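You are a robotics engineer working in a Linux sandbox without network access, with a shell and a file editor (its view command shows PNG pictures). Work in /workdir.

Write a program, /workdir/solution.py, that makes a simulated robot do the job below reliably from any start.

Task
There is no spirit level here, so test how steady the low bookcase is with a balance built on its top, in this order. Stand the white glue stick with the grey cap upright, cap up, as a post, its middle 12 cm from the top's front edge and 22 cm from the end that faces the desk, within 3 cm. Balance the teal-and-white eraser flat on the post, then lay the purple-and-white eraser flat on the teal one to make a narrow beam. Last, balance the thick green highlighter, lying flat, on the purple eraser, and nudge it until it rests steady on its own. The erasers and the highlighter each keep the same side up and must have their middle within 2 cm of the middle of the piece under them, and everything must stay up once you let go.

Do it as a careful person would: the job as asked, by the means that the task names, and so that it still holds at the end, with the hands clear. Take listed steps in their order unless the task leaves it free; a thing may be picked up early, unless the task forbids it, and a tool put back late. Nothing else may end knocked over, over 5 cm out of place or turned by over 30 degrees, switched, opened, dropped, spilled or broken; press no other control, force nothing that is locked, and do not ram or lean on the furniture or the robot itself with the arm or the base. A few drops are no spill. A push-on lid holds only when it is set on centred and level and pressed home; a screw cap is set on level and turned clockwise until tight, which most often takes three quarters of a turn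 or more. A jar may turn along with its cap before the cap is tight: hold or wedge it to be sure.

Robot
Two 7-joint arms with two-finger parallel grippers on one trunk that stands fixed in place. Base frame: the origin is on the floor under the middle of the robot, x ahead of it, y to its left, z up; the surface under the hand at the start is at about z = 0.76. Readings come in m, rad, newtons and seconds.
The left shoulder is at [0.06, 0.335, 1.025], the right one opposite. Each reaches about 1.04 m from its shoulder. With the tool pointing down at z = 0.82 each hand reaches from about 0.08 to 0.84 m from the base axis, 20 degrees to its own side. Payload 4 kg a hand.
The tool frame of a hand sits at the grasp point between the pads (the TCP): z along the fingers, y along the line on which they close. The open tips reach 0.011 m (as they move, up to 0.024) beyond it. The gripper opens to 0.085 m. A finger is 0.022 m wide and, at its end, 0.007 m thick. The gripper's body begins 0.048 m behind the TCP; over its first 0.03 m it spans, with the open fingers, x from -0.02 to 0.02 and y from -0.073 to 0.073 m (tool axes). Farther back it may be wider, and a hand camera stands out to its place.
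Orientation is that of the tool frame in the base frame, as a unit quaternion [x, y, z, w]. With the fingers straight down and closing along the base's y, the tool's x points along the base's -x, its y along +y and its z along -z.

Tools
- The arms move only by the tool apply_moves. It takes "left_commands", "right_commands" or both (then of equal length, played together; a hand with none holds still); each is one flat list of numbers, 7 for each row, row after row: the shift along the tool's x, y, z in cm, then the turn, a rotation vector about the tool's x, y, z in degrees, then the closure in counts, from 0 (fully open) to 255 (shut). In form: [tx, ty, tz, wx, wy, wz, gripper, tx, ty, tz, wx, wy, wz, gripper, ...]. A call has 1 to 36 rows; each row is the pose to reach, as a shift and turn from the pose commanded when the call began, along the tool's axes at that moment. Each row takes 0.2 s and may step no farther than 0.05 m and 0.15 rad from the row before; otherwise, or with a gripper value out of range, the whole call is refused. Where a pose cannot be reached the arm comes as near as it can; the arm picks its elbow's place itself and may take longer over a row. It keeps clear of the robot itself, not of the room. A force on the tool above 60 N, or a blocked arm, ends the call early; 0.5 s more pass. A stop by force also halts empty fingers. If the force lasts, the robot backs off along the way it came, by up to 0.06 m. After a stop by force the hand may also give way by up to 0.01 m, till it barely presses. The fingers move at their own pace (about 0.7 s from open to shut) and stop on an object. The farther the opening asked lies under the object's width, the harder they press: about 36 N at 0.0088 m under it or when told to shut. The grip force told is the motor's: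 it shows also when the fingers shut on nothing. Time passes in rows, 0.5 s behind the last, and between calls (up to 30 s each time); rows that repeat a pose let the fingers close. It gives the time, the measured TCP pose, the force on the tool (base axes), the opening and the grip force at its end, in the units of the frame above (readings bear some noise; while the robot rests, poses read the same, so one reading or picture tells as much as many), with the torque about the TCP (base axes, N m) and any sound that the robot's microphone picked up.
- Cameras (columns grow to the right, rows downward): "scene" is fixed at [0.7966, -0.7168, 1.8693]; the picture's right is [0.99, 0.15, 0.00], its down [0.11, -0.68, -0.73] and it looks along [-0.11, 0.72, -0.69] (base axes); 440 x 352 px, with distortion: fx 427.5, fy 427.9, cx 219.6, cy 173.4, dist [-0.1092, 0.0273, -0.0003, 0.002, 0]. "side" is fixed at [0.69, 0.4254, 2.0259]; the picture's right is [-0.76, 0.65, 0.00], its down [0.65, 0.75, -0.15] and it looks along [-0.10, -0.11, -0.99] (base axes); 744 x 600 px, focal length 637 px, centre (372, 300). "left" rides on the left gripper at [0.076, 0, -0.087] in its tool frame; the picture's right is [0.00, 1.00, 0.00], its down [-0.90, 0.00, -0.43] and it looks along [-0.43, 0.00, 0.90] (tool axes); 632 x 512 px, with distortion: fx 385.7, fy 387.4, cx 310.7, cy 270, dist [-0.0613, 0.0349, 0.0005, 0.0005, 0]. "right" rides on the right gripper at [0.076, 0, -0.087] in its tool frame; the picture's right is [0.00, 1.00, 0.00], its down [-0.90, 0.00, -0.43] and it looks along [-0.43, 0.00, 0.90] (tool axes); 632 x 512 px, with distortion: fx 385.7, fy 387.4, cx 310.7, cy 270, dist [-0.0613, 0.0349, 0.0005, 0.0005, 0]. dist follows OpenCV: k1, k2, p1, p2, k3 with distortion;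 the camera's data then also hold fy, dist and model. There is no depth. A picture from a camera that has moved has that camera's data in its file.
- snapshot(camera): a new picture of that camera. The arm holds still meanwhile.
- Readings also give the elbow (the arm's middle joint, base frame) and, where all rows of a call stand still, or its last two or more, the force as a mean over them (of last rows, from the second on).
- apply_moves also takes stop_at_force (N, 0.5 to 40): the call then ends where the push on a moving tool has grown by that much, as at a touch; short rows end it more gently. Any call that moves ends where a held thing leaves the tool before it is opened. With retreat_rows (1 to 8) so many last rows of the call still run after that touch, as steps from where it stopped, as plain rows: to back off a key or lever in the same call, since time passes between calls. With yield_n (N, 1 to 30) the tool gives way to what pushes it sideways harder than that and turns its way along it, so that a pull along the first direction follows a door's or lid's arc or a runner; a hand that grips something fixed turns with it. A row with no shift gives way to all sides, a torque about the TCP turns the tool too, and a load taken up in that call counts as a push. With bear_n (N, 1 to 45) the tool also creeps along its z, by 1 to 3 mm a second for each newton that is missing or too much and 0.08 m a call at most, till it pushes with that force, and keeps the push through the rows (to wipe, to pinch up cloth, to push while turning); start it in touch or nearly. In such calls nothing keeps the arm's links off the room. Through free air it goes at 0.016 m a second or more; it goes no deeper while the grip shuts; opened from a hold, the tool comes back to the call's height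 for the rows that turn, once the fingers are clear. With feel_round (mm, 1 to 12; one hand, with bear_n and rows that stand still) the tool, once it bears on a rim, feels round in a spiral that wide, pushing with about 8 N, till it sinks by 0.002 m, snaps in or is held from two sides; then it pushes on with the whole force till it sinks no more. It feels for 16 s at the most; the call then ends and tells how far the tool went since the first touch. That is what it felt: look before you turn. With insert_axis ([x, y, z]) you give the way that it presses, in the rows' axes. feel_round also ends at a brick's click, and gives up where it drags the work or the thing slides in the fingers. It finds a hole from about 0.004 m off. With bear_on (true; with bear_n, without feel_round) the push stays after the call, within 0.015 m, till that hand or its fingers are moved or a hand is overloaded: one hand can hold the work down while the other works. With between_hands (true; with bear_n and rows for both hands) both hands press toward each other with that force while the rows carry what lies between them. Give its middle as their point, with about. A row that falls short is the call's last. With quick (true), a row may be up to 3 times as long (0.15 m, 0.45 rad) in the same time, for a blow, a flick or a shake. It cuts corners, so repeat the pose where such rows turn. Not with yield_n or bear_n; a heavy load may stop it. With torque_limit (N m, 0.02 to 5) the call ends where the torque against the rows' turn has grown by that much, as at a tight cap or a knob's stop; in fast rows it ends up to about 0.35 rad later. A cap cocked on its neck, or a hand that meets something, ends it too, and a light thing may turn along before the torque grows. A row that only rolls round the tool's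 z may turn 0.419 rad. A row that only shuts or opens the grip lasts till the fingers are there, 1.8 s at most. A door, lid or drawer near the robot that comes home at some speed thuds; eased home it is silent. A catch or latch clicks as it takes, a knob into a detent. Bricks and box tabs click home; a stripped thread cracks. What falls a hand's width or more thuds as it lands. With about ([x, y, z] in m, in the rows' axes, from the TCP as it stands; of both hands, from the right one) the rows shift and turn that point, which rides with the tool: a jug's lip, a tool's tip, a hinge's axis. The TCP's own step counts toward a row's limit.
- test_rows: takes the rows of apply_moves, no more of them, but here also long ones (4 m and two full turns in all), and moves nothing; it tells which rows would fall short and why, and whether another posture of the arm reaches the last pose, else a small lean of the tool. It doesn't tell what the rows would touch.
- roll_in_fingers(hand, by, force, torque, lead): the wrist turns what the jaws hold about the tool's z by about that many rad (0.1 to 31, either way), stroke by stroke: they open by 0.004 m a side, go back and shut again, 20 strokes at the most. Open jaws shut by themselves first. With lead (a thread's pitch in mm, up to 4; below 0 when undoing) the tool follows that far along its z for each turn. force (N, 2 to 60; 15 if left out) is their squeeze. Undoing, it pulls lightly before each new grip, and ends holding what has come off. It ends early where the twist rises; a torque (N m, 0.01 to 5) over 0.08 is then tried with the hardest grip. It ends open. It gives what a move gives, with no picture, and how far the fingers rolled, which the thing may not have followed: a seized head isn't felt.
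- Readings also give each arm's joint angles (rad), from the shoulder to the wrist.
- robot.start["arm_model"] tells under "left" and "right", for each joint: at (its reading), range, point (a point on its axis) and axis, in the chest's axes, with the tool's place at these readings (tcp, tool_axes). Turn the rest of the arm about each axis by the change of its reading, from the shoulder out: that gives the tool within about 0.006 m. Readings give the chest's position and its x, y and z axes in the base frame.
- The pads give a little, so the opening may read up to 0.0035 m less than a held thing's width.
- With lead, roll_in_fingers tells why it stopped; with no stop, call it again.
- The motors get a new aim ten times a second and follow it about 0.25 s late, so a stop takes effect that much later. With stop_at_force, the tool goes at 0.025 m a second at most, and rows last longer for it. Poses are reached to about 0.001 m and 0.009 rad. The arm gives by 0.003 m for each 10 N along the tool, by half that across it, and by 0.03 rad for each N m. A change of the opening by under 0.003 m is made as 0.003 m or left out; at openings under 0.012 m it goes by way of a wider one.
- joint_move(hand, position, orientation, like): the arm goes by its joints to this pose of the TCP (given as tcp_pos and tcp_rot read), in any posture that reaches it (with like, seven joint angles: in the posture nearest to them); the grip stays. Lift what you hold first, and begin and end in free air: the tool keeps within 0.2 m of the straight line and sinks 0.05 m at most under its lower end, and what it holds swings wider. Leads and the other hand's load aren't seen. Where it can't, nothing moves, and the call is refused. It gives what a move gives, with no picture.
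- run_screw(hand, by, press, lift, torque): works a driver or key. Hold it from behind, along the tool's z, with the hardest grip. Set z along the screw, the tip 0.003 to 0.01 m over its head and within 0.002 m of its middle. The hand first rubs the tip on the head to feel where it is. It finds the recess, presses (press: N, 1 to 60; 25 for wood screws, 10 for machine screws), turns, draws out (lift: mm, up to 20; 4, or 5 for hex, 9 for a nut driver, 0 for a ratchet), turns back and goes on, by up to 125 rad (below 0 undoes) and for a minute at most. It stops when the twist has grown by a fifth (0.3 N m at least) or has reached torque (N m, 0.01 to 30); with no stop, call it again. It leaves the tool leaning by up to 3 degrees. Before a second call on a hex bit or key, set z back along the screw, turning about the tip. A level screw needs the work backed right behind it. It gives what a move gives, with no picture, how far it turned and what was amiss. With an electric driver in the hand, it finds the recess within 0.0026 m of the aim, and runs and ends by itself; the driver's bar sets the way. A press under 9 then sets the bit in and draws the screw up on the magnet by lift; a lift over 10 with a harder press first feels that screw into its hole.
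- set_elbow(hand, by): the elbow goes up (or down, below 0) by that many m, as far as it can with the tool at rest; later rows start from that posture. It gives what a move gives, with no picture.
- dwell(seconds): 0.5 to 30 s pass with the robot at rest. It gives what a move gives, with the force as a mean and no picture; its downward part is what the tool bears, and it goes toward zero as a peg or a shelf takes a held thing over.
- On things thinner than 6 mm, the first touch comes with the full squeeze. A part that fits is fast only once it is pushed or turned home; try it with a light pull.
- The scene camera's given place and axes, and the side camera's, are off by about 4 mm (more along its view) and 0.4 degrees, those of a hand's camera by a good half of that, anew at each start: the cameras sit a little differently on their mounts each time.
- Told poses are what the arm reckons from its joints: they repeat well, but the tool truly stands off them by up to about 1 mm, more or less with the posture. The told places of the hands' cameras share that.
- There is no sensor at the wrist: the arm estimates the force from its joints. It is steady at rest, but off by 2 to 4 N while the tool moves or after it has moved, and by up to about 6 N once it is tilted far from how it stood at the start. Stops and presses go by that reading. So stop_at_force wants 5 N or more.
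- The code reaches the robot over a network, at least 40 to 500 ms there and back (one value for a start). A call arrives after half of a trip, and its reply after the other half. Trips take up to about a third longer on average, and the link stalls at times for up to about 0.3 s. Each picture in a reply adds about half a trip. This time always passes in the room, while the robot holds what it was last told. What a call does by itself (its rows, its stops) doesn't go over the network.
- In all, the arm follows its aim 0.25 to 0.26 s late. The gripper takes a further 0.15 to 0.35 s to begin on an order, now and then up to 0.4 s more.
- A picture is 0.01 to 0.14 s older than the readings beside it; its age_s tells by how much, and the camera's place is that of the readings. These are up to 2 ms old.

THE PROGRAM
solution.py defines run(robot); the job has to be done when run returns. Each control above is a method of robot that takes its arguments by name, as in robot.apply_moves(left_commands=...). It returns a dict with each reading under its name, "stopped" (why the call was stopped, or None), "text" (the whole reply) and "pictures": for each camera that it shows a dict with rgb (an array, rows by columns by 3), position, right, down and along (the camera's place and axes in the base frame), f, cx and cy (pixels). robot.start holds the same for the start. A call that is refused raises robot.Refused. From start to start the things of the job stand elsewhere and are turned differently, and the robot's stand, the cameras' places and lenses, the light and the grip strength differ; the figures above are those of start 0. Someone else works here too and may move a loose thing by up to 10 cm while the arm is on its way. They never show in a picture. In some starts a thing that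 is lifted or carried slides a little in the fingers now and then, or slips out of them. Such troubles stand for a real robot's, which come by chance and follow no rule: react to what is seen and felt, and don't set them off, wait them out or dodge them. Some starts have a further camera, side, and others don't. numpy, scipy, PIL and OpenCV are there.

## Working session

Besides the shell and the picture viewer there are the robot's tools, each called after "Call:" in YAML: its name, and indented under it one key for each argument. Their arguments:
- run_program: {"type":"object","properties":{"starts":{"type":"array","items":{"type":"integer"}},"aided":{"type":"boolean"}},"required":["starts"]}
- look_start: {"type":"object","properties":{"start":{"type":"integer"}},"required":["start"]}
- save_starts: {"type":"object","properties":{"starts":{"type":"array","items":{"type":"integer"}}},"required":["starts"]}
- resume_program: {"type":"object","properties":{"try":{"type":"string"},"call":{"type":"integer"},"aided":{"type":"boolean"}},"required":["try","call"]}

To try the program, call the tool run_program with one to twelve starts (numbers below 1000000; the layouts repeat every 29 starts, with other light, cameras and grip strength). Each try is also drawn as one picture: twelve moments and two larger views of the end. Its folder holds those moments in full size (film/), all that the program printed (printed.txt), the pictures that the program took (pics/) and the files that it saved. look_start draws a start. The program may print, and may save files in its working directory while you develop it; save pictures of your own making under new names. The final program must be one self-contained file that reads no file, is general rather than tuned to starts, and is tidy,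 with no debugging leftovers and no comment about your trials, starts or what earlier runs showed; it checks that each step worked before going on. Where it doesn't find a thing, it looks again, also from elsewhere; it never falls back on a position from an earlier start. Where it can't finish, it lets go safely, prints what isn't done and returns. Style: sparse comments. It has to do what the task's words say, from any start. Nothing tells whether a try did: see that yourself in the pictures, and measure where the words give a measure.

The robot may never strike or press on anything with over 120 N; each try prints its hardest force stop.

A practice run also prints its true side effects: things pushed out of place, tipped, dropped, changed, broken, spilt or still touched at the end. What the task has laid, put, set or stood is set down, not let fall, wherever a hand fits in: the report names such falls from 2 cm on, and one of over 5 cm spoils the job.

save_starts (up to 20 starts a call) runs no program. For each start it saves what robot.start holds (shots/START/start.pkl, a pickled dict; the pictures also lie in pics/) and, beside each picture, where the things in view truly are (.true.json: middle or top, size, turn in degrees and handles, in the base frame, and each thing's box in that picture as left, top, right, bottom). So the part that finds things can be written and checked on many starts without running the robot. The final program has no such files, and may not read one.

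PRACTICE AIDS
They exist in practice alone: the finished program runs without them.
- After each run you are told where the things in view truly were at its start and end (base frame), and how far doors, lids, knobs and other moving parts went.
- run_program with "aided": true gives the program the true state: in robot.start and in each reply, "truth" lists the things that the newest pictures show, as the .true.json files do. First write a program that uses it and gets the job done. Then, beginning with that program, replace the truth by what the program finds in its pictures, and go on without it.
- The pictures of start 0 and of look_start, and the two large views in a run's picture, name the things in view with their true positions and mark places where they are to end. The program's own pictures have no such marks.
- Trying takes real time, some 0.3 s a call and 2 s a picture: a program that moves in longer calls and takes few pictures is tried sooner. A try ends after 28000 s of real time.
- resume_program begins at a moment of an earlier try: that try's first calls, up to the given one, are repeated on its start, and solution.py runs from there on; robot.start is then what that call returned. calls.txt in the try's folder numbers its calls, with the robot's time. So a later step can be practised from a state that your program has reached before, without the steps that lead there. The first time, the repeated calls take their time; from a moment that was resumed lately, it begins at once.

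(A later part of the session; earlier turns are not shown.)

```bash
cd /workdir && sed -n 420,900p core.py
```

```text
        rough = max(rad(np.arange(-40, 40.1)), key=lambda a: best_span(spots @ heading(a), scores)[0])
        for direction in (heading(rough), heading(rough + np.pi / 2)):
            _, low, high = best_span(spots @ direction, scores)
            within = (spots @ direction >= low) & (spots @ direction <= high)
            spots, scores = spots[within], scores[within]
        angle = max(rough + rad(np.arange(-5, 5.1, 0.25)), key=lambda a: edge(
            heading(a), heading(a + np.pi / 2), best_span(spots @ heading(a), scores)[2])[0])
        inward, onward = heading(angle), heading(angle + np.pi / 2)
        onward *= np.sign(np.median(spots @ onward) - np.median(desk @ onward))
        (_, front, back), (_, end, far) = (best_span(spots @ direction, scores) for direction in (inward, onward))
        front, end = -edge(-inward, onward, -front)[1], -edge(-onward, inward, -end)[1]
        self.depth, self.length = edge(inward, onward, back)[1] - front, far - end
        self.axes, self.corner = np.array([inward, onward]), front * inward + end * onward

    def fan_and_cords(self, views, points):
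        dark = dark_at(views, points) & self.holds(points, 0)
        solid = ndimage.binary_opening(ndimage.binary_closing(dark, iterations=4), iterations=6)
        yield points[dark & ~solid][::2] + 0.007 * UP
        parts, count = ndimage.label(solid)
        ring = np.array([heading(a) for a in rad(np.arange(0, 360, 5))])
        for n in range(count):
            middle, radius = cv2.minEnclosingCircle(np.float32(points[parts == n + 1][:, :2]))
            foot = np.r_[middle, self.z]
            for height, share in ((0.01, 1), (0.025, 1), (0.05, 0.8), (0.09, 0.5)):
                yield foot + height * UP + share * radius * ring
            # The fan's head overhangs its foot.
            for a in rad(np.arange(-80, 50, 7)):
                yield foot + radius * (2.5 * UP + 1.42 * (np.sin(a) * UP + np.cos(a) * ring))

    def plugs(self, views):
        points = lattice(self.at(self.depth - 0.015, -0.05, 0.03), 0.006 * self.axes[1], 0.006 * UP, (140, 35))
        return points[ndimage.binary_dilation(dark_at(views, points))] - 0.02 * self.axes[0]

    def at(self, from_front, from_end, height=0.0):
        return self.corner + [from_front, from_end] @ self.axes + (self.z + height) * UP

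    def measure(self, points):
        return np.moveaxis((points - self.corner) @ self.axes.T, -1, 0)

    def holds(self, points, margin):
        """Whether points lie over the top, at least `margin` from its front, back and desk end."""
        x, y = self.measure(points)
        return (x > margin) & (x < self.depth - margin) & (y > margin) & (y < self.length + 0.15)


# The pieces

class Piece:
    """A bar along its own x, made of coloured bands and perhaps lettered on its upper side, which is +z.

    Each band is a colour and a profile of (x, how much thinner than `size` on every side).
    The lettering is given as points on it and points on the blank surface beside it."""

    def __init__(self, name, size, is_round, bands, lettering=None):
        self.name, self.size, self.is_round, self.lettering = name, np.array(size), is_round, lettering
        circle = np.array([heading(a)[:2] for a in np.linspace(0, 2 * np.pi, 32, endpoint=False)])
        ring = circle if is_round else np.array([(1, 1), (-1, 1), (-1, -1), (1, -1)])

        def rings(ring, profile):
            return np.vstack([np.c_[np.full(len(ring), x), ring * (self.size[1:] / 2 - less)] for x, less in profile])

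        self.bands = [(colour, rings(ring, profile)) for colour, profile in bands]
        self.corners = np.vstack([corners for _, corners in self.bands])
        self.skin = rings(circle[::4] if is_round else np.sign(np.round(circle[::4])),
                          [(x, 0) for x in np.linspace(-0.5, 0.5, 15) * size[0]])

    def half_extent(self, rot, direction=UP):
        x, y, z = np.abs(direction @ rot) * self.size / 2
        return x + (np.hypot(y, z) if self.is_round else y + z)

    def bottom(self, pose):
        return pose.pos[2] - self.half_extent(pose.rot)

    def summit(self, pose):
        return pose.pos[2] + self.half_extent(pose.rot)

    def resting(self, pose, z):
        return pose.at_height(z + self.half_extent(pose.rot))

    def levelled(self, rot):
        """The nearest attitude in which the piece rests on a level surface."""
        if self.is_round and not on_end(rot):
            leaning, true = rot[:, 0], heading(bearing(rot[:, 0]))
        else:
            axis = np.abs(rot[2]).argmax()
            leaning, true = rot[:, axis], UP * np.sign(rot[2, axis])
        return aligning(leaning, true) @ rot

    def upper_side(self, rot):
        """Where the side points that has to end up: the lettering, or else the cap."""
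        return rot[:, 2 if self.lettering else 0]

    def is_right_way_up(self, rot, within):
        return self.upper_side(rot)[2] > np.cos(rad(within))

    def outline(self, view, pose):
        """Points on the visible borders of the bands, with their picture normals and inner colours."""
        eye = pose.inverse()(view.camera.pos)
        spacing = max(1.5, 0.002 * view.focal[0] / norm(eye))
        points, normals, colours = [], [], []
        for n, (colour, corners) in enumerate(self.bands):
            pixels = view.project(pose(corners))
            hull = cv2.convexHull(np.float32(pixels), returnPoints=False)[:, 0]
            after = np.roll(hull, -1)
            sides = pixels[after] - pixels[hull]
            way = np.r_[0, np.cumsum(norm(sides, axis=1))]
            at = np.linspace(0, way[-1], int(np.clip(way[-1] / spacing, 6, 200)) + 2)[1:-1]
            k = np.clip(np.searchsorted(way, at) - 1, 0, len(hull) - 1)
            part = ((at - way[k]) / (np.diff(way)[k] + 1e-9))[:, None]
            border = (1 - part) * corners[hull[k]] + part * corners[after[k]]
            first, last = corners[0, 0], corners[-1, 0]
            hidden = (n > 0 and eye[0] < first) & (border[:, 0] < first + 1e-6)
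            hidden |= (n < len(self.bands) - 1 and eye[0] > last) & (border[:, 0] > last - 1e-6)
            points.append(border[~hidden])
            normals.append(across(sides[k], pixels[hull[k]] - pixels.mean(0))[~hidden])
            colours.append(np.full(len(points[-1]), colour))
        return np.vstack(points), np.vstack(normals), np.concatenate(colours)

    def fit(self, views, guess, shift, swing, axes):
        """Adjusts the guess to the edges seen; `shift` and `swing` are its doubts along the axes.

        Returns the pose and the share of its outline in view that the pictures bear out."""
        x = np.zeros(6)

        def pose_at(x):
            return Pose(guess.pos + axes @ (x[:3] * shift), turn(axes @ (x[3:] * swing)) @ guess.rot)

        def misfit(x):
            pose = pose_at(x)
            return np.concatenate([((v.project(pose(p)) - e) * n).sum(1) for v, p, n, e in matches])

        for reach in (8, 4, 2):
            matches, in_view = [], 0
            for view in views:
                points, normals, colours = self.outline(view, pose_at(x))
                pixels = view.project(pose_at(x)(points))
                offsets, found = view.edges(pixels, normals, reach, colours)
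                in_view += (view.shows(pixels + 2 * normals) & view.shows(pixels - 2 * normals)).sum()
                matches.append((view, points[found], normals[found], (pixels + offsets[:, None] * normals)[found]))
            for scale in np.geomspace(reach, 0.7, 4):
                errors = misfit(x)
                slopes = np.column_stack([misfit(x + d) - errors for d in 0.01 * np.eye(6)]) / 0.01
                weighted = slopes.T * 0.25 / (1 + (errors / scale) ** 2)
                x = x - np.linalg.solve(weighted @ slopes + np.eye(6), weighted @ errors + x)
        return pose_at(x), (np.abs(misfit(x)) < 1.5).sum() / max(in_view, 25)

    def fit_resting(self, views, guess):
        """Like fit, for a piece that rests level at the guess's height."""
        pose, support = self.fit(views, guess, (0.006, 0.006, 0.002), (0.004, 0.004, 0.15), np.eye(3))
        return Pose(pose.pos, self.levelled(pose.rot)).at_height(guess.pos[2]), support

    def fit_held(self, view, guess):
        """Like fit, for a piece between the jaws."""
        return self.fit([view], guess, (0.002, 0.001, 0.002), (0.005, 0.05, 0.02), view.tool.rot)

    def share_in(self, view, pose):
        return view.shows(view.project(pose(self.skin))).mean()

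    def sign_of_lettering(self, views, pose):
        """Above zero if the lettering shows where the pose has it, below if it is missing, zero if out of sight."""
        signs = []
        for view in views:
            eye = pose.inverse()(view.camera.pos) - self.lettering[0].mean(0)
            pixels = [view.project(pose(points)) for points in self.lettering]
            seen = [view.shows(p) for p in pixels]
            if norm(eye) < min(0.33, 3 * eye[2]) and abs(eye[1]) < 1.2 * eye[2] and min(map(np.mean, seen)) > 0.5:
                letters, blank = (view.sample(view.rgb, p)[s].mean(0) for p, s in zip(pixels, seen))
                hue = blank - blank.mean()
                signs.append(0.82 - letters @ hue / (blank @ hue + 1))
        return np.mean(signs) if signs else 0.0

    def by_lettering(self, views, pose):
        """The pose, rolled so that its upper side is where the lettering is."""
        if not self.lettering:
            return pose
        poses = [pose.rolled(a) for a in rad(np.arange(0, 360, 2 if self.is_round else 180))]
        signs = [self.sign_of_lettering(views, other) for other in poses]
        if max(signs) > 0:
            return poses[np.argmax(signs)]
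        return poses[len(poses) // 2] if signs[0] < 0 else pose


def on_end(rot):
    return abs(rot[2, 0]) > 0.7


def eraser(name, colour):
    bands = [(PALE, [(-0.031, 0.0009), (-0.0298, 0.0003)]), (colour, [(-0.0298, 0), (0.0081, 0)]),
             (PALE, [(0.0081, 0.0003), (0.0298, 0.0003), (0.0308, 0.0009)])]
    lettering = [np.array([(x, y, 0.0058) for x in np.linspace(-0.024, 0.003, 28) for y in lines])
                 for lines in ((-0.001, 0, 0.001), (-0.007, -0.006, 0.006, 0.007))]
    return Piece(name, (0.062, 0.0223, 0.0116), False, bands, lettering)


def highlighter():
    bands = [(PALE, [(-0.0612, 0.0012), (-0.0604, 0.0005), (-0.053, 0.0005)]),
             (GREEN, [(-0.053, 0.0005), (0.0162, 0.0005)]), (PALE, [(0.0162, 0.0003), (0.0188, 0.0003)]),
             (GREEN, [(0.0188, 0), (0.057, 0), (0.0612, 0.0028)])]
    lettering = [np.array([(x, y, 0.0079) for x in stretch for y in (-0.0018, -0.0011, -0.0004)])
                 for stretch in (np.r_[-0.025:-0.012:14j], np.r_[-0.041:-0.03:7j, -0.007:0.004:7j])]
    return Piece("highlighter", (0.122, 0.017, 0.017), True, bands, lettering)


def glue_stick():
    profile = [(-0.0485, 0.002), (-0.047, 0.0003), (0.0085, 0), (0.0455, 0), (0.0475, 0.001), (0.0485, 0.003)]
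    return Piece("glue stick", (0.097, 0.0252, 0.0252), True, [(PALE, profile)])


GLUE, HIGHLIGHTER = glue_stick(), highlighter()
ORDER = [GLUE, eraser("teal eraser", TEAL), eraser("purple eraser", PURPLE), HIGHLIGHTER]


def resting_poses(piece, z):
    """The ways in which a piece can rest on a level surface at height z."""
    ways = [np.eye(3)] if piece.is_round else [np.eye(3), turn([np.pi / 2, 0, 0])]
    rots = [turn(yaw * UP) @ way for way in ways for yaw in rad(np.arange(0, 360, 10))]
    if piece is GLUE:
        rots[18:] = [turn([0, -np.pi / 2, 0])]
    return [piece.resting(Pose([0, 0, 0], rot), z) for rot in rots]


def guesses(piece, view, top, z):
    """Rough places at height z over the top where the piece's colours and outline suit this view, best first."""
    colour, corners = max(piece.bands, key=lambda band: np.ptp(band[1][:, 0]))
    key = np.array([-0.03 if piece is GLUE else corners[:, 0].mean(), 0, 0])
    pixels = np.argwhere(cv2.erode(np.uint8(view.label * view.open == colour), np.ones((5, 5))))[:, ::-1]
    if not len(pixels):
        return []
    spots = view.on_plane(pixels, z + 0.012)
    keep = np.unique(np.round(spots[:, :2] / 0.0025) @ [1e4, 1], return_index=True)[1]
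    keep = keep[top.holds(spots[keep], -0.01)]
    pixels, spots = pixels[keep], spots[keep]
    tiles = np.round(spots[:, :2] / 0.04) @ [1e4, 1]
    poses, best = resting_poses(piece, z), []
    for tile in np.unique(tiles):
        here = pixels[tiles == tile]
        margin = 0.0025 * view.focal[0] / norm(spots[tiles == tile][0] - view.camera.pos)
        scored = []
        for pose in poses:
            places = view.on_plane(here, pose(key)[2]) - pose.rot @ key
            model = Pose(places.mean(0), pose.rot)
            points, normals, colours = (part[::3] for part in piece.outline(view, model))
            border = view.project(model(points)) - view.project(model(key)) + here[:, None]
            inner, outer = (view.sample(view.label, border + s * normals) == colours for s in (-margin, margin))
            seen = view.shows(border)
            score = (inner * (0.3 + ~outer) * seen).sum(1) / np.maximum(seen.sum(1), 0.8 * len(points))
            score *= top.holds(places, 0.004)
            scored.append((score.max(), Pose(places[score.argmax()], pose.rot)))
        best += [scored[-1]] * (piece is GLUE) + sorted(scored, key=lambda s: -s[0])[:2]
    return [pose for score, pose in sorted(best, key=lambda s: -s[0])[:8] if score > 0.4]


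def cap_shade(views, pose):
    """How much darker the glue stick's +x end is than its body, as a log ratio."""
    shades, line = [], np.outer([0.014, 0.02, 0.026, -0.014, -0.02, -0.026], [1, 0, 0])
    for view in views:
        eye = pose.inverse()(view.camera.pos) * [0, 1, 1]
        pixels = view.project(pose(line + 0.012 * eye / norm(eye)))
        if view.shows(pixels).all():
            light = np.log(view.sample(view.rgb, pixels).sum(-1) + 20)
            shades.append(np.median(light[3:]) - np.median(light[:3]))
    return np.median(shades) if shades else 0.0


def search(piece, views, top, z):
    """Where the piece rests at height z over the top according to these views, or None."""
    fits = [piece.fit_resting(views, guess) for view in views for guess in guesses(piece, view, top, z)]
    for pose, support in sorted(fits, key=lambda fit: -fit[1]):
        if support < 0.55:
            break
        if max(piece.share_in(view, pose) for view in views) < 0.8:
            continue
        if piece is not GLUE:
            return piece.by_lettering(views, pose)
        shade = cap_shade(views, pose)
        if abs(shade) > 0.12:
            return pose if shade > 0 else pose * Pose([0, 0, 0], turn(np.pi * UP))
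    return None


# Planning

class Grasp:
    """A way to take a resting piece. Jaws that come down askew square the piece up as they close."""

    def __init__(self, piece, pose, tool, opening, skew=0.0):
        self.piece, self.opening, self.skew = piece, min(opening, FULL_GAP), skew
        self.width = 2 * piece.half_extent(pose.rot, tool.rot[:, 1])
        self.tilt = tool_angles(tool.rot)[1]
        self.held = tool.inverse() * pose
        self.tool = pose.inverse() * tool.turned(skew * UP, tool(lowest_edge(self.width)))
        self.seen = self.support = None

    def hang(self, rot):
        """How far the piece reaches below the TCP of a tool with these axes."""
        return -self.piece.bottom(Pose([0, 0, 0], rot) * self.held)


def grasps(piece, pose):
    """The grasps that suit a resting piece, each with a cost for being less than ideal."""
    if on_end(pose.rot):
        options = standing_grasps(piece, pose)
    else:
        options = lying_grasps(piece, pose)
    for cost, tool, skew in options:
        width = 2 * piece.half_extent(pose.rot, tool.rot[:, 1])
        askance = abs(wrapped(bearing(tool.rot[:, 2]) + skew - outward_at(pose.pos)))
        if width < FULL_GAP - 0.015 and askance < rad(110):
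            for spare, extra in ((0.03, 0), (0.012, 0.5)):
                opening = (width + 0.03 * abs(np.sin(skew))) / np.cos(skew) + spare
                yield cost + extra + 0.3 * askance, Grasp(piece, pose, tool, opening, skew)


def standing_grasps(piece, pose):
    for azimuth, tilt in itertools.product(outward_at(pose.pos) + rad(np.arange(-75, 76, 15)), rad([40, 50, 60])):
        rot = tool_axes(azimuth, tilt)
        yield abs(tilt - rad(45)), Pose(pose.pos + 0.003 * UP - 0.005 * rot[:, 2], rot), 0.0


def lying_grasps(piece, pose):
    for quarter, tilt in itertools.product(range(4), rad([40, 33, 50, 58, 25])):
        azimuth = bearing(pose.rot[:, 0]) + quarter * np.pi / 2
        rot = tool_axes(azimuth, tilt)
        edge = lowest_edge(2 * piece.half_extent(pose.rot, rot[:, 1]))
        if quarter % 2:
            options = [(ahead, 0) for ahead in (0, -0.004, -0.008)]
        else:
            options = [(share * piece.size[0], 0) for share in (0, -0.2, -0.38, 0.15, 0.32)]
            options += [(0, skew) for skew in rad([-42, -28, -14, 14, 28, 42])]
        for ahead, skew in options:
            tool = Pose(pose.pos + (ahead - 0.002) * heading(azimuth) - rot @ edge, rot)
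            tool = tool.shifted((TIP_HEIGHT - piece.half_extent(pose.rot)) * UP)
            yield abs(tilt - rad(40)) + 40 * abs(ahead) + 2.5 * abs(skew), tool, skew


def detour(piece, pose):
    """A cost for the regrasps that a resting piece needs before it can go onto the balance.

    A quarter turn in the hand works best on a side that faces the arm somewhat obliquely."""
    upper, inward = piece.upper_side(pose.rot), outward_at(pose.pos) + np.pi
    if upper[2] > 0.7 or piece is HIGHLIGHTER:
        return 0
    if upper[2] > -0.7:
        return 3 + 3 * abs(abs(wrapped(bearing(upper) - inward)) - 0.7)
    return 14 + 3 * abs(abs(wrapped(2 * (bearing(pose.rot[:, 1]) - inward))) / 2 - 0.7)


class Scene:
    """What is known of the top and the pieces, and which moves of the hand keep clear of them."""

    def __init__(self, top):
        self.top, self.where, self.built, self.hemmed_in = top, {}, 0, None
        self.chance, self.variety = np.random.default_rng(0), 0.0

    # The pieces' places

    def site(self):
        return self.top.at(FROM_FRONT, FROM_END)

    def set_top_height(self, z):
        self.where = {piece: pose.shifted((z - self.top.z) * UP) for piece, pose in self.where.items()}
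        self.top.z = z

    def loose(self):
        return ORDER[self.built:]

    def missing(self):
        return [piece for piece in self.loose() if piece not in self.where]

    def without(self, pieces):
        scene = copy.copy(self)
        scene.where = {piece: pose for piece, pose in self.where.items() if piece not in pieces}
        scene.built = min([self.built, *map(ORDER.index, pieces)])
        return scene

    def hiding(self, view, pieces):
        return view.without([self.where[piece](piece.corners) for piece in pieces if piece in self.where])

    def lies_on(self, upper, lower):
        above, below = self.where[upper], self.where[lower]
        return upper.bottom(above) > below.pos[2] and apart(above.pos, below.pos) < 0.035

    def under(self, piece):
        return [other for other in self.where if self.lies_on(piece, other)]

    def over(self, piece):
        """The pieces that rest on this one, uppermost first."""
        return sorted((other for other in self.where if self.lies_on(other, piece)), key=lambda p: -self.where[p].pos[2])

    def locate(self, piece, views):
        """Searches for a piece on the top and then on each of the other pieces; tells whether it was found."""
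        self.where.pop(piece, None)
        pose = search(piece, [self.hiding(view, ORDER[:self.built]) for view in views], self.top, self.top.z)
        for other, below in self.where.items():
            if not pose and not self.over(other):
                pose = search(piece, views, self.top, other.summit(below))
                pose = pose if pose and apart(pose.pos, below.pos) < 0.03 else None
        if pose:
            self.where[piece] = pose
        return bool(pose)

    def refresh(self, view):
        """Follows the loose pieces in a new view; a piece that is plainly gone is forgotten."""
        for piece in self.loose():
            known = self.where.get(piece)
            if not known:
                self.locate(piece, [view])
                continue
            clear = self.hiding(view, [other for other, pose in self.where.items() if pose.pos[2] > known.pos[2] + 0.01])
            in_view = piece.share_in(clear, known)
            pose, support = piece.fit_resting([clear], known) if in_view > 0.5 else (known, 0)
            if support > 0.6:
                self.where[piece] = piece.by_lettering([clear], pose) if in_view > 0.7 else known
            elif not self.locate(piece, [view]) and (in_view < 0.75 or support > 0.4):
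                self.where[piece] = known

    def stack(self):
        """The pieces that are stacked in their order at the site, whether well or not."""
        post = self.where.get(GLUE)
        if not post or not on_end(post.rot) or apart(post.pos, self.site()) > 0.04:
            return []
        pairs = itertools.takewhile(lambda p: p[1] in self.where and self.lies_on(p[1], p[0]), zip(ORDER, ORDER[1:]))
        return [GLUE] + [upper for _, upper in pairs]

    def offset(self, piece):
        """How far a piece's middle lies from where it belongs."""
        level = ORDER.index(piece)
        return apart(self.where[piece].pos, self.where[ORDER[level - 1]].pos if level else self.site())

    def review(self, views):
        """Checks the stack against these views and counts as built only the pieces that are as they should be."""
        stack, confirmed = self.stack(), False
        self.built = len(stack)
        for level, piece in reversed(list(enumerate(stack))):
            clear = [self.hiding(view, stack[level + 1:]) for view in views]
            pose, support = piece.fit_resting(clear, self.where[piece])
            if support > 0.5:
                moved = apart(pose.pos, self.where[piece].pos) > 0.0015
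                self.where[piece] = piece.by_lettering(clear, pose) if moved and not confirmed else pose
                confirmed = True
            elif not confirmed:
                del self.where[piece]
                self.built = level
        for view in views:
            self.refresh(view)
        good = list(itertools.takewhile(lambda piece: piece.is_right_way_up(self.where[piece].rot, 15)
                                        and self.offset(piece) < (0.026 if piece is GLUE else 0.014), self.stack()))
        if good and len(self.stack()) < len(ORDER) and apart(self.where[good[-1]].pos, self.where[GLUE].pos) > 0.005:
            good.pop()
        self.built = len(good)

    def in_the_way(self, piece):
        """The pieces that have to go before this one can be put in its place."""
        on_site = [other for other, pose in self.where.items() if other is not piece and not self.over(other)
                   and apart(pose(other.skin), self.site()).min() < 0.035 and other in self.loose()]
        return self.over(piece)[:1] or [other for other in on_site if piece is GLUE or self.under(other)]

    def blockers(self, piece):
        """The uppermost of the fewest pieces whose removal lets the hand get at this one."""
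        others = sorted(set(self.where) - {piece, *self.under(piece)},
                        key=lambda other: (other not in self.loose(), apart(self.where[other].pos, self.where[piece].pos)))
        for group in [[other] for other in others if not self.over(other)] + [self.stack(), others]:
            if self.without(set(group) - {piece}).best_grasp(piece, False):
                return [other for other in group if other is not piece and not self.over(other)]
        return []

    # Keeping clear

    def obstacles(self, but=()):
        return np.vstack([self.top.fixtures] + [pose(piece.skin) for piece, pose in self.where.items() if piece not in but])

    def strain(self, tool, gap, points, load=None):
        """A cost for being near things or near the arm's limits; infinite where the pose won't do."""
        cost = arm_strain(tool)
        if cost == np.inf:
            return cost
        corners = hand_corners(tool, gap)
        heights = np.where(self.top.holds(corners, -0.03), corners[..., 2] - self.top.z, 1).min(1)
        boxes, local = hand_boxes(gap), tool.inverse()(points)
        local[:, 1] = np.abs(local[:, 1])
        local = local[(local[:, 1] < 0.1) & (np.abs(local[:, 0]) < 0.13) & (local[:, 2] < 0.05)]
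```

```bash
cd /workdir && sed -n 900,1230p core.py
```

```text
        local = local[(local[:, 1] < 0.1) & (np.abs(local[:, 0]) < 0.13) & (local[:, 2] < 0.05)]
        room = min(box_distance(local[:, None], boxes[:, 0], boxes[:, 1]).min(initial=1),
                   self.top.depth - self.top.measure(corners)[0].max(), heights[2:].min())
        if load:
            half = load.piece.size / 2
            room = min(room, box_distance((tool * load.held).inverse()(points), -half, half).min())
        return np.inf if room < 0.002 or heights.min() < 0.001 else cost + 60 * max(0, 0.018 - room)

    def way_strain(self, poses, gap, points, load=None):
        worst = 0
        between = (pose for first, second in zip(poses, poses[1:]) for pose in first.way_to(second, 0.015, 0.15)[:-1])
        for pose in itertools.chain(poses[1:], between):
            worst = max(worst, self.strain(pose, gap, points, load))
            if worst == np.inf:
                break
        return worst

    def raised(self, pose):
        return pose.at_height(max(pose.pos[2], self.top.z + TRAVEL_HEIGHT))

    def shaft(self, tool, gap, points, summit):
        """The best way to the travel height, with its cost: straight up past the summit, then up or slanting back."""
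        if self.strain(tool, gap, points) == np.inf:
            return np.inf, None
        knee = tool.at_height(max(tool.pos[2], summit + 0.04))
        ways = [(2 * back, [tool, knee, self.raised(knee).shifted(-back * heading(outward_at(tool.pos)))])
                for back in (0, 0.06, 0.14)]
        return cheapest(ways, lambda way: self.way_strain(way, gap, points))

    def access(self, piece, tool, gap):
        """The shaft from a pose of the hand at this piece."""
        return self.shaft(tool, gap, self.obstacles([piece, *self.under(piece)]), piece.summit(self.where[piece]))

    def exposure(self, spot):
        """A cost for holding a load where a fall would take it off the top."""
        return 12 * max(0, 0.09 - min(self.top.measure(spot)))

    def route(self, start, end, gap, load=None):
        """The cheapest way up, across and on to the end, with its cost.

        Midway it may bow out to the front and hold the hand steeper, and a half roll may go either way round."""
        points, angles, options = self.obstacles(), tool_angles(start.rot), []
        swing, lean, short = tool_angles(end.rot) - angles
        short = wrapped(short)
        rolls = [short] if abs(short) < 1.5 else [short, short - 2 * np.pi * np.sign(short)]
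        shares = np.linspace(0, 1, 2 * len(rolls) + 1)
        arch = np.sin(np.pi * shares)
        for roll, dip in itertools.product(rolls, (0, 0.25)):
            rots = [tool_axes(*step) for step in angles + np.outer(shares, [swing, lean, roll]) - np.outer(arch, [0, dip, 0])]
            lowest = self.top.z + (CARRY_HEIGHT + max(map(load.hang, rots)) if load else TRAVEL_HEIGHT)
            heights = {max(lowest, start.pos[2]), *(lowest + np.array([0, 0.015, 0.04, 0.08, 0.11, 0.14]))}
            for z, bow in itertools.product(heights, (0, 0.02, 0.04, 0.07)):
                line = start.pos + np.outer(shares, end.pos - start.pos) - np.outer(arch, bow * self.top.axes[0])
                middle = line[len(line) // 2]
                cost = 2 * dip + 5 * bow + 2 * (abs(z - start.pos[2]) + abs(z - end.pos[2]))
                if load:
                    cost += (z - lowest) * (3 + 40 * apart(start.pos, end.pos)) + self.exposure(middle)
                if not load or self.top.holds(middle, 0.035):
                    options.append((cost, [start, *(Pose([*p[:2], z], rot) for p, rot in zip(line, rots)), end]))
        return cheapest(options, lambda way: self.way_strain(way[int(way[1].pos[2] > start.pos[2]):], gap, points, load))

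    # Choosing grasps and places

    def free_spots(self, piece, near):
        """The handiest free spots of the top, each with a cost. They leave the site and a hemmed-in piece clear."""
        points = self.obstacles([piece])
        spots = lattice(self.top.at(0.06, 0.07), *0.035 * self.top.axes, (3, 12)).reshape(-1, 3)
        if piece is not GLUE:
            spots = spots[apart(spots, self.site()) > 0.11]
        if self.hemmed_in is not piece and self.hemmed_in in self.where:
            spots = spots[apart(spots, self.where[self.hemmed_in].pos) > 0.15]
        costs = [2 * apart(spot, near) + 20 * max(0, 0.13 - apart(points, spot).min()) + 8 * apart(spot, SHOULDER)
                 + self.exposure(spot) / 2 + self.variety * self.chance.random() for spot in spots]
        return [(costs[n] - min(costs), spots[n]) for n in np.argsort(costs)[:10]]

    def seats(self, piece, rot):
        """The poses in which a piece of this attitude goes onto the balance, each with a cost."""
        if piece is GLUE:
            shifts = [np.zeros(3)] + [0.015 * heading(a) for a in rad(np.arange(0, 360, 45))]
            return [(40 * norm(shift), piece.resting(Pose(self.site() + shift, turn(yaw * UP) @ rot), self.top.z))
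                    for shift in shifts for yaw in rad(np.arange(0, 360, 15))]
        post, below = self.where[GLUE].pos, ORDER[self.built - 1]
        if below is GLUE:
            # A beam at 45 degrees to the arm lets the hand come along it and, from the highlighter's side, across it.
            side = self.where[HIGHLIGHTER].pos - post if HIGHLIGHTER in self.where else -self.top.axes[1]
            beam = outward_at(post) + np.pi / 4 * np.sign(wrapped(bearing(side) - outward_at(post)))
            yaws = [(quarter % 2, beam + quarter * np.pi / 2) for quarter in range(4)]
        else:
            beam = bearing(self.where[below].rot[:, 0]) + (np.pi / 2 if piece is HIGHLIGHTER else 0)
            yaws = [(0, beam), (0, beam + np.pi)]
        z = below.summit(self.where[below])
        return [(cost, piece.resting(Pose(post, turn((yaw - bearing(rot[:, 0])) * UP) @ rot), z)) for cost, yaw in yaws]

    def places(self, grasp, spots):
        """Yields (cost, pose) for the grasped piece, best first: on the given spots, or else on the balance."""
        piece, options = grasp.piece, []
        for quarter in (0, 1, -1) if spots or piece is GLUE else (0,):
            rot = piece.levelled(turn([0, quarter * np.pi / 2, 0]) @ tool_axes(0, grasp.tilt) @ grasp.held.rot)
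            if spots and (piece is GLUE or not on_end(rot)):
                poses = [(cost, piece.resting(Pose(spot, turn(yaw * UP) @ rot), self.top.z))
                         for cost, spot in spots for yaw in rad(np.arange(0, 360, 15))]
                options += [(cost + abs(quarter) + detour(piece, pose), pose) for cost, pose in poses]
            elif not spots and piece.is_right_way_up(rot, 12):
                options += self.seats(piece, rot)
        points = self.obstacles([piece] if spots else [piece, *ORDER[:self.built]])

        def awkwardness(pose):
            tool = pose * grasp.held.inverse()
            cost = self.strain(tool, grasp.width, points, grasp)
            if cost < np.inf:
                cost += 0.3 * abs(wrapped(bearing(tool.rot[:, 2]) - outward_at(tool.pos)))
                cost += self.shaft(tool, grasp.width + 0.012, points, piece.summit(pose))[0]
            return cost / 2

        return ranked(options, awkwardness)

    def best_grasp(self, piece, to_balance):
        pose = self.where[piece]
        spots = None if to_balance else self.free_spots(piece, pose.pos)

        def difficulty(grasp):
            tool = pose * grasp.tool
            cost = self.access(piece, tool, grasp.opening)[0]
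            if cost < np.inf and grasp.skew:
                cost += self.strain(tool, grasp.width, self.obstacles([piece]), grasp)
            return cost if cost == np.inf else cost + next(self.places(grasp, spots), (np.inf,))[0]

        options = [(cost + self.variety * self.chance.random(), grasp) for cost, grasp in grasps(piece, pose)]
        for _, grasp in itertools.islice(ranked(options, difficulty), 10):
            if self.without([piece]).way_for(grasp, pose * grasp.tool, to_balance):
                return grasp
        return None

    def best_stroke(self, piece):
        """A pose of the shut fingers just over a round piece, from which a stroke sideways rolls it back."""
        pose, points, options = self.where[piece], self.obstacles([piece]), []
        if piece.is_right_way_up(pose.rot, 9) or self.under(piece):
            return None
        stroke = self.stroke(piece)
        for azimuth, tilt in itertools.product(bearing(pose.rot[:, 0]) + rad([0, 180]), rad([40, 50, 30])):
            rot = tool_axes(azimuth, tilt)
            tool = Pose(pose.pos + (piece.size[2] / 2 + 0.004) * UP - stroke / 4 - rot @ lowest_edge(0), rot)
            options.append((abs(tilt - rad(40)), Grasp(piece, pose, tool, 0)))
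        return cheapest(options, lambda grasp: self.access(piece, pose * grasp.tool, 0)[0]
                        + self.strain((pose * grasp.tool).shifted(stroke / 2), 0.03, points, grasp))[1]

    def stroke(self, piece):
        """The finger travel that rolls the lettering to the top, or as far that way as the fingertips are wide."""
        rot = self.where[piece].rot
        roll = np.arctan2(rot[2, 1], rot[2, 2]) % (2 * np.pi)
        roll -= 2 * np.pi * (roll > rad(255))
        return np.cross(UP, rot[:, 0]) * 0.9 * piece.size[2] * np.clip(roll, -1.2, 1.2)

    def way_for(self, load, start, to_balance):
        """A goal for the load and the tool's way to near it: over it on the top, or level with it beside the post."""
        spots = None if to_balance else self.free_spots(load.piece, start.pos)
        plans = []
        for cost, goal in itertools.islice(self.places(load, spots), 30):
            over = (goal * load.held.inverse()).shifted(CARRY_HEIGHT * UP)
            stops = self.waiting_places(load, start, over) if to_balance and self.built else [(0, over)]
            for more, stop in itertools.islice(stops, 4):
                length, way = self.route(start, stop, load.width, load)
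                if way:
                    plans.append((cost + more + length, goal, way))
            if len(plans) >= 4:
                break
        return min(plans, key=lambda plan: plan[0])[1:] if plans else None

    def waiting_places(self, load, start, over):
        """Yields (cost, pose) beside the post where the load can rise clear of everything, best first."""
        points, others = self.obstacles(), self.obstacles(ORDER[:self.built])
        stops = [over.shifted(distance * heading(a)) for a in rad(np.arange(0, 360, 20)) for distance in (0.08, 0.105)]
        options = [(2 * apart(stop.pos, start.pos) + 3 * apart(stop.pos, over.pos) + self.exposure(stop.pos)
                    + 15 * max(0, 0.06 - apart(others, stop.pos).min()), stop) for stop in stops]
        low = self.top.z + CARRY_HEIGHT + load.hang(over.rot)
        return ranked(options, lambda stop: self.way_strain([stop.at_height(low), stop, over], load.width, points, load))


# Motion

class Arm:
    def __init__(self, robot, side):
        self.robot, self.side = robot, side
        self.read(robot.start)
        self.aim, self.opening = self.tool, self.gap

    def read(self, reply):
        pos, rot, self.gap, self.squeeze, self.force, self.joints = (
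            np.array(reply[f"{self.side}_{name}"]) for name in
            ("tcp_pos", "tcp_rot", "finger_gap", "grasp_force", "ft_force", "joint angles"))
        self.tool = Pose(pos, Rot.from_quat(rot).as_matrix())
        return reply

    def play(self, rows, **options):
        """Plays up to 36 rows of (pose, opening); tells whether they ran to their end."""
        commands = []
        for pose, opening in rows:
            step = self.aim.inverse() * pose
            commands += [*100 * step.pos, *Rot.from_matrix(step.rot).as_rotvec(degrees=True),
                         np.clip(255 * (1 - opening / FULL_GAP), 0, 255)]
        reply = self.read(self.robot.apply_moves(**{f"{self.side}_commands": list(map(float, commands))}, **options))
        goal, self.opening = rows[-1]
        arrived = not reply["stopped"] and self.tool.is_near(goal, 0.012, 0.06)
        self.aim = goal if arrived else self.tool
        return arrived

    def move(self, *goals, step=0.03, swing=0.12, guard=None):
        """Goes straight from goal to goal; tells whether it got to the last."""
        way = [pose for first, second in zip((self.aim, *goals), goals) for pose in first.way_to(second, step, swing)]
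        options = {"stop_at_force": guard} if guard else {}
        for first in range(0, len(way), 36):
            if not self.play([(pose, self.opening) for pose in way[first:first + 36]], **options):
                return False
        if norm(self.tool.pos - self.aim.pos) > 0.002:
            self.aim = Pose(self.tool.pos, self.aim.rot)
        return True

    def go(self, *goals, **options):
        if not self.move(*goals, **options):
            raise Trouble("the hand did not get where it was sent")

    def jaws(self, opening, rows):
        self.play([(self.aim, gap) for gap in np.linspace(self.opening, min(opening, FULL_GAP), rows + 1)[1:]])

    def wait(self, seconds):
        self.read(self.robot.dwell(seconds=seconds))

    def lowest(self):
        return hand_corners(self.tool, self.gap)[0, :, 2].min()

    def is_wound_up(self):
        return (np.abs(self.joints[[2, 4, 6]]) > (1.0, 2.4, 2.8)).any() or self.joints[5] < 0

    def unfold(self, goal):
        """Takes up the plain elbow-up posture that the plans count on."""
        self.read(self.robot.joint_move(hand=self.side, position=goal.pos.tolist(), like=[0, 0, 0, 1.6, 0, 0.7, 0],
                                        orientation=Rot.from_matrix(goal.rot).as_quat().tolist()))
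        self.aim = goal

    def lower_to_touch(self, depth):
        """Sinks in millimetre steps till the tool stalls against a rising force; tells whether it did."""
        heights, forces = [self.tool.pos[2]], [self.force[2]]
        for _ in range(round(depth / 0.001)):
            if not self.play([(self.aim.shifted(-0.001 * UP), self.opening)]):
                return False
            heights.append(self.tool.pos[2])
            forces.append(self.force[2])
            stalled = len(heights) > 2 and heights[-3] - heights[-1] < 0.0006 and forces[-1] - forces[-3] > 1
            if stalled or len(heights) > 2 and forces[-1] - min(forces) > 6:
                return self.play([(self.aim.at_height(max(self.aim.pos[2], heights[-1] - 0.0005)), self.opening)])
        return False


HOME = Pose([0.48, 0.28, 1.24], tool_axes(0, rad(45)))


class Builder:
    def __init__(self, robot):
        self.robot, self.arm = robot, Arm(robot, "left")
        self.camera = self.scene = self.load = None
        self.top_felt = False

    # Looking

    def look(self):
        view = View(self.robot.snapshot(camera="left")["pictures"]["left"], self.arm.tool, self.arm.gap)
        return self.camera.prepare(view) if self.camera else view

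    def survey(self):
        """Finds the top and the pieces from high above, widening the round of looks where needed."""
        idle = Arm(self.robot, "right")
        idle.move(Pose([0.30, -0.22, 1.22], idle.aim.rot))
        self.arm.opening = FULL_GAP
        self.arm.unfold(HOME)
        rounds = [[(0.50, 0.25, 1.30, 0, 48), (0.58, 0.38, 1.20, -12, 45),
                   (0.62, 0.20, 1.26, 0, 38), (0.58, 0.05, 1.20, 12, 45)],
                  [(0.50, -0.05, 1.32, -10, 42), (0.45, 0.20, 1.20, 0, 58), (0.50, 0.50, 1.32, 5, 42)]]
        views = []
        for stations in rounds:
            for x, y, z, azimuth, tilt in stations:
                self.arm.go(Pose([x, y, z], tool_axes(rad(azimuth), rad(tilt))))
                views.append(self.look())
            try:
                self.camera = Camera(views)
                self.scene = Scene(Top([self.camera.prepare(view) for view in views]))
                break
            except Trouble:
                if stations is rounds[-1]:
                    raise
        for piece in ORDER:
            self.scene.locate(piece, views)

    def find_missing(self):
        """Looks along the top, from in front and then from either side, till all loose pieces are found."""
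        scene, top, views = self.scene, self.scene.top, []
        rounds = ((-0.08, 0.28, 0, 45), (0.03, 0.22, -20, 38), (-0.03, 0.22, 30, 45))
        for (x, height, azimuth, tilt), y in itertools.product(rounds, np.arange(0, top.length, 0.15)):
            if not scene.missing():
                return
            station = Pose(top.at(x, (FROM_END + y) % top.length, height),
                           tool_axes(bearing(top.axes[0]) + rad(azimuth), rad(tilt)))
            if scene.strain(station, FULL_GAP, scene.obstacles()) < np.inf:
                self.travel(station, FULL_GAP)
                views = [self.look()] + views[:1]
                for piece in scene.missing():
                    if not scene.locate(piece, views[:1]):
                        scene.locate(piece, views)

    def inspect(self):
        """Looks at the balance from above and from in front."""
        site, views = self.scene.site(), []
        for back, tilt in ((0.04, 40), (0.15, 45)):
            station = Pose(site - back * heading(outward_at(site)), tool_axes(outward_at(site), rad(tilt)))
            self.travel(self.scene.raised(station), FULL_GAP)
            views.append(self.look())
        self.scene.review(views)

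    # Taking

    def rise(self):
        scene, arm = self.scene, self.arm
        if arm.aim.pos[2] > scene.raised(arm.aim).pos[2] - 0.003:
            return
        near = [piece for piece, pose in scene.where.items() if apart(pose(piece.skin), arm.aim.pos).min() < 0.03]
        summit = max([scene.top.z, *(piece.summit(scene.where[piece]) for piece in near)])
        _, way = scene.shaft(arm.aim, arm.opening, scene.obstacles(near), summit)
        _, knee, high = way or (None, arm.aim.shifted(0.04 * UP), scene.raised(arm.aim))
        arm.move(knee, step=0.01)
        arm.move(high, step=0.02)
        if arm.aim.pos[2] < max(summit + 0.04, scene.top.z + 0.14):
            raise Trouble("the hand could not rise")
```

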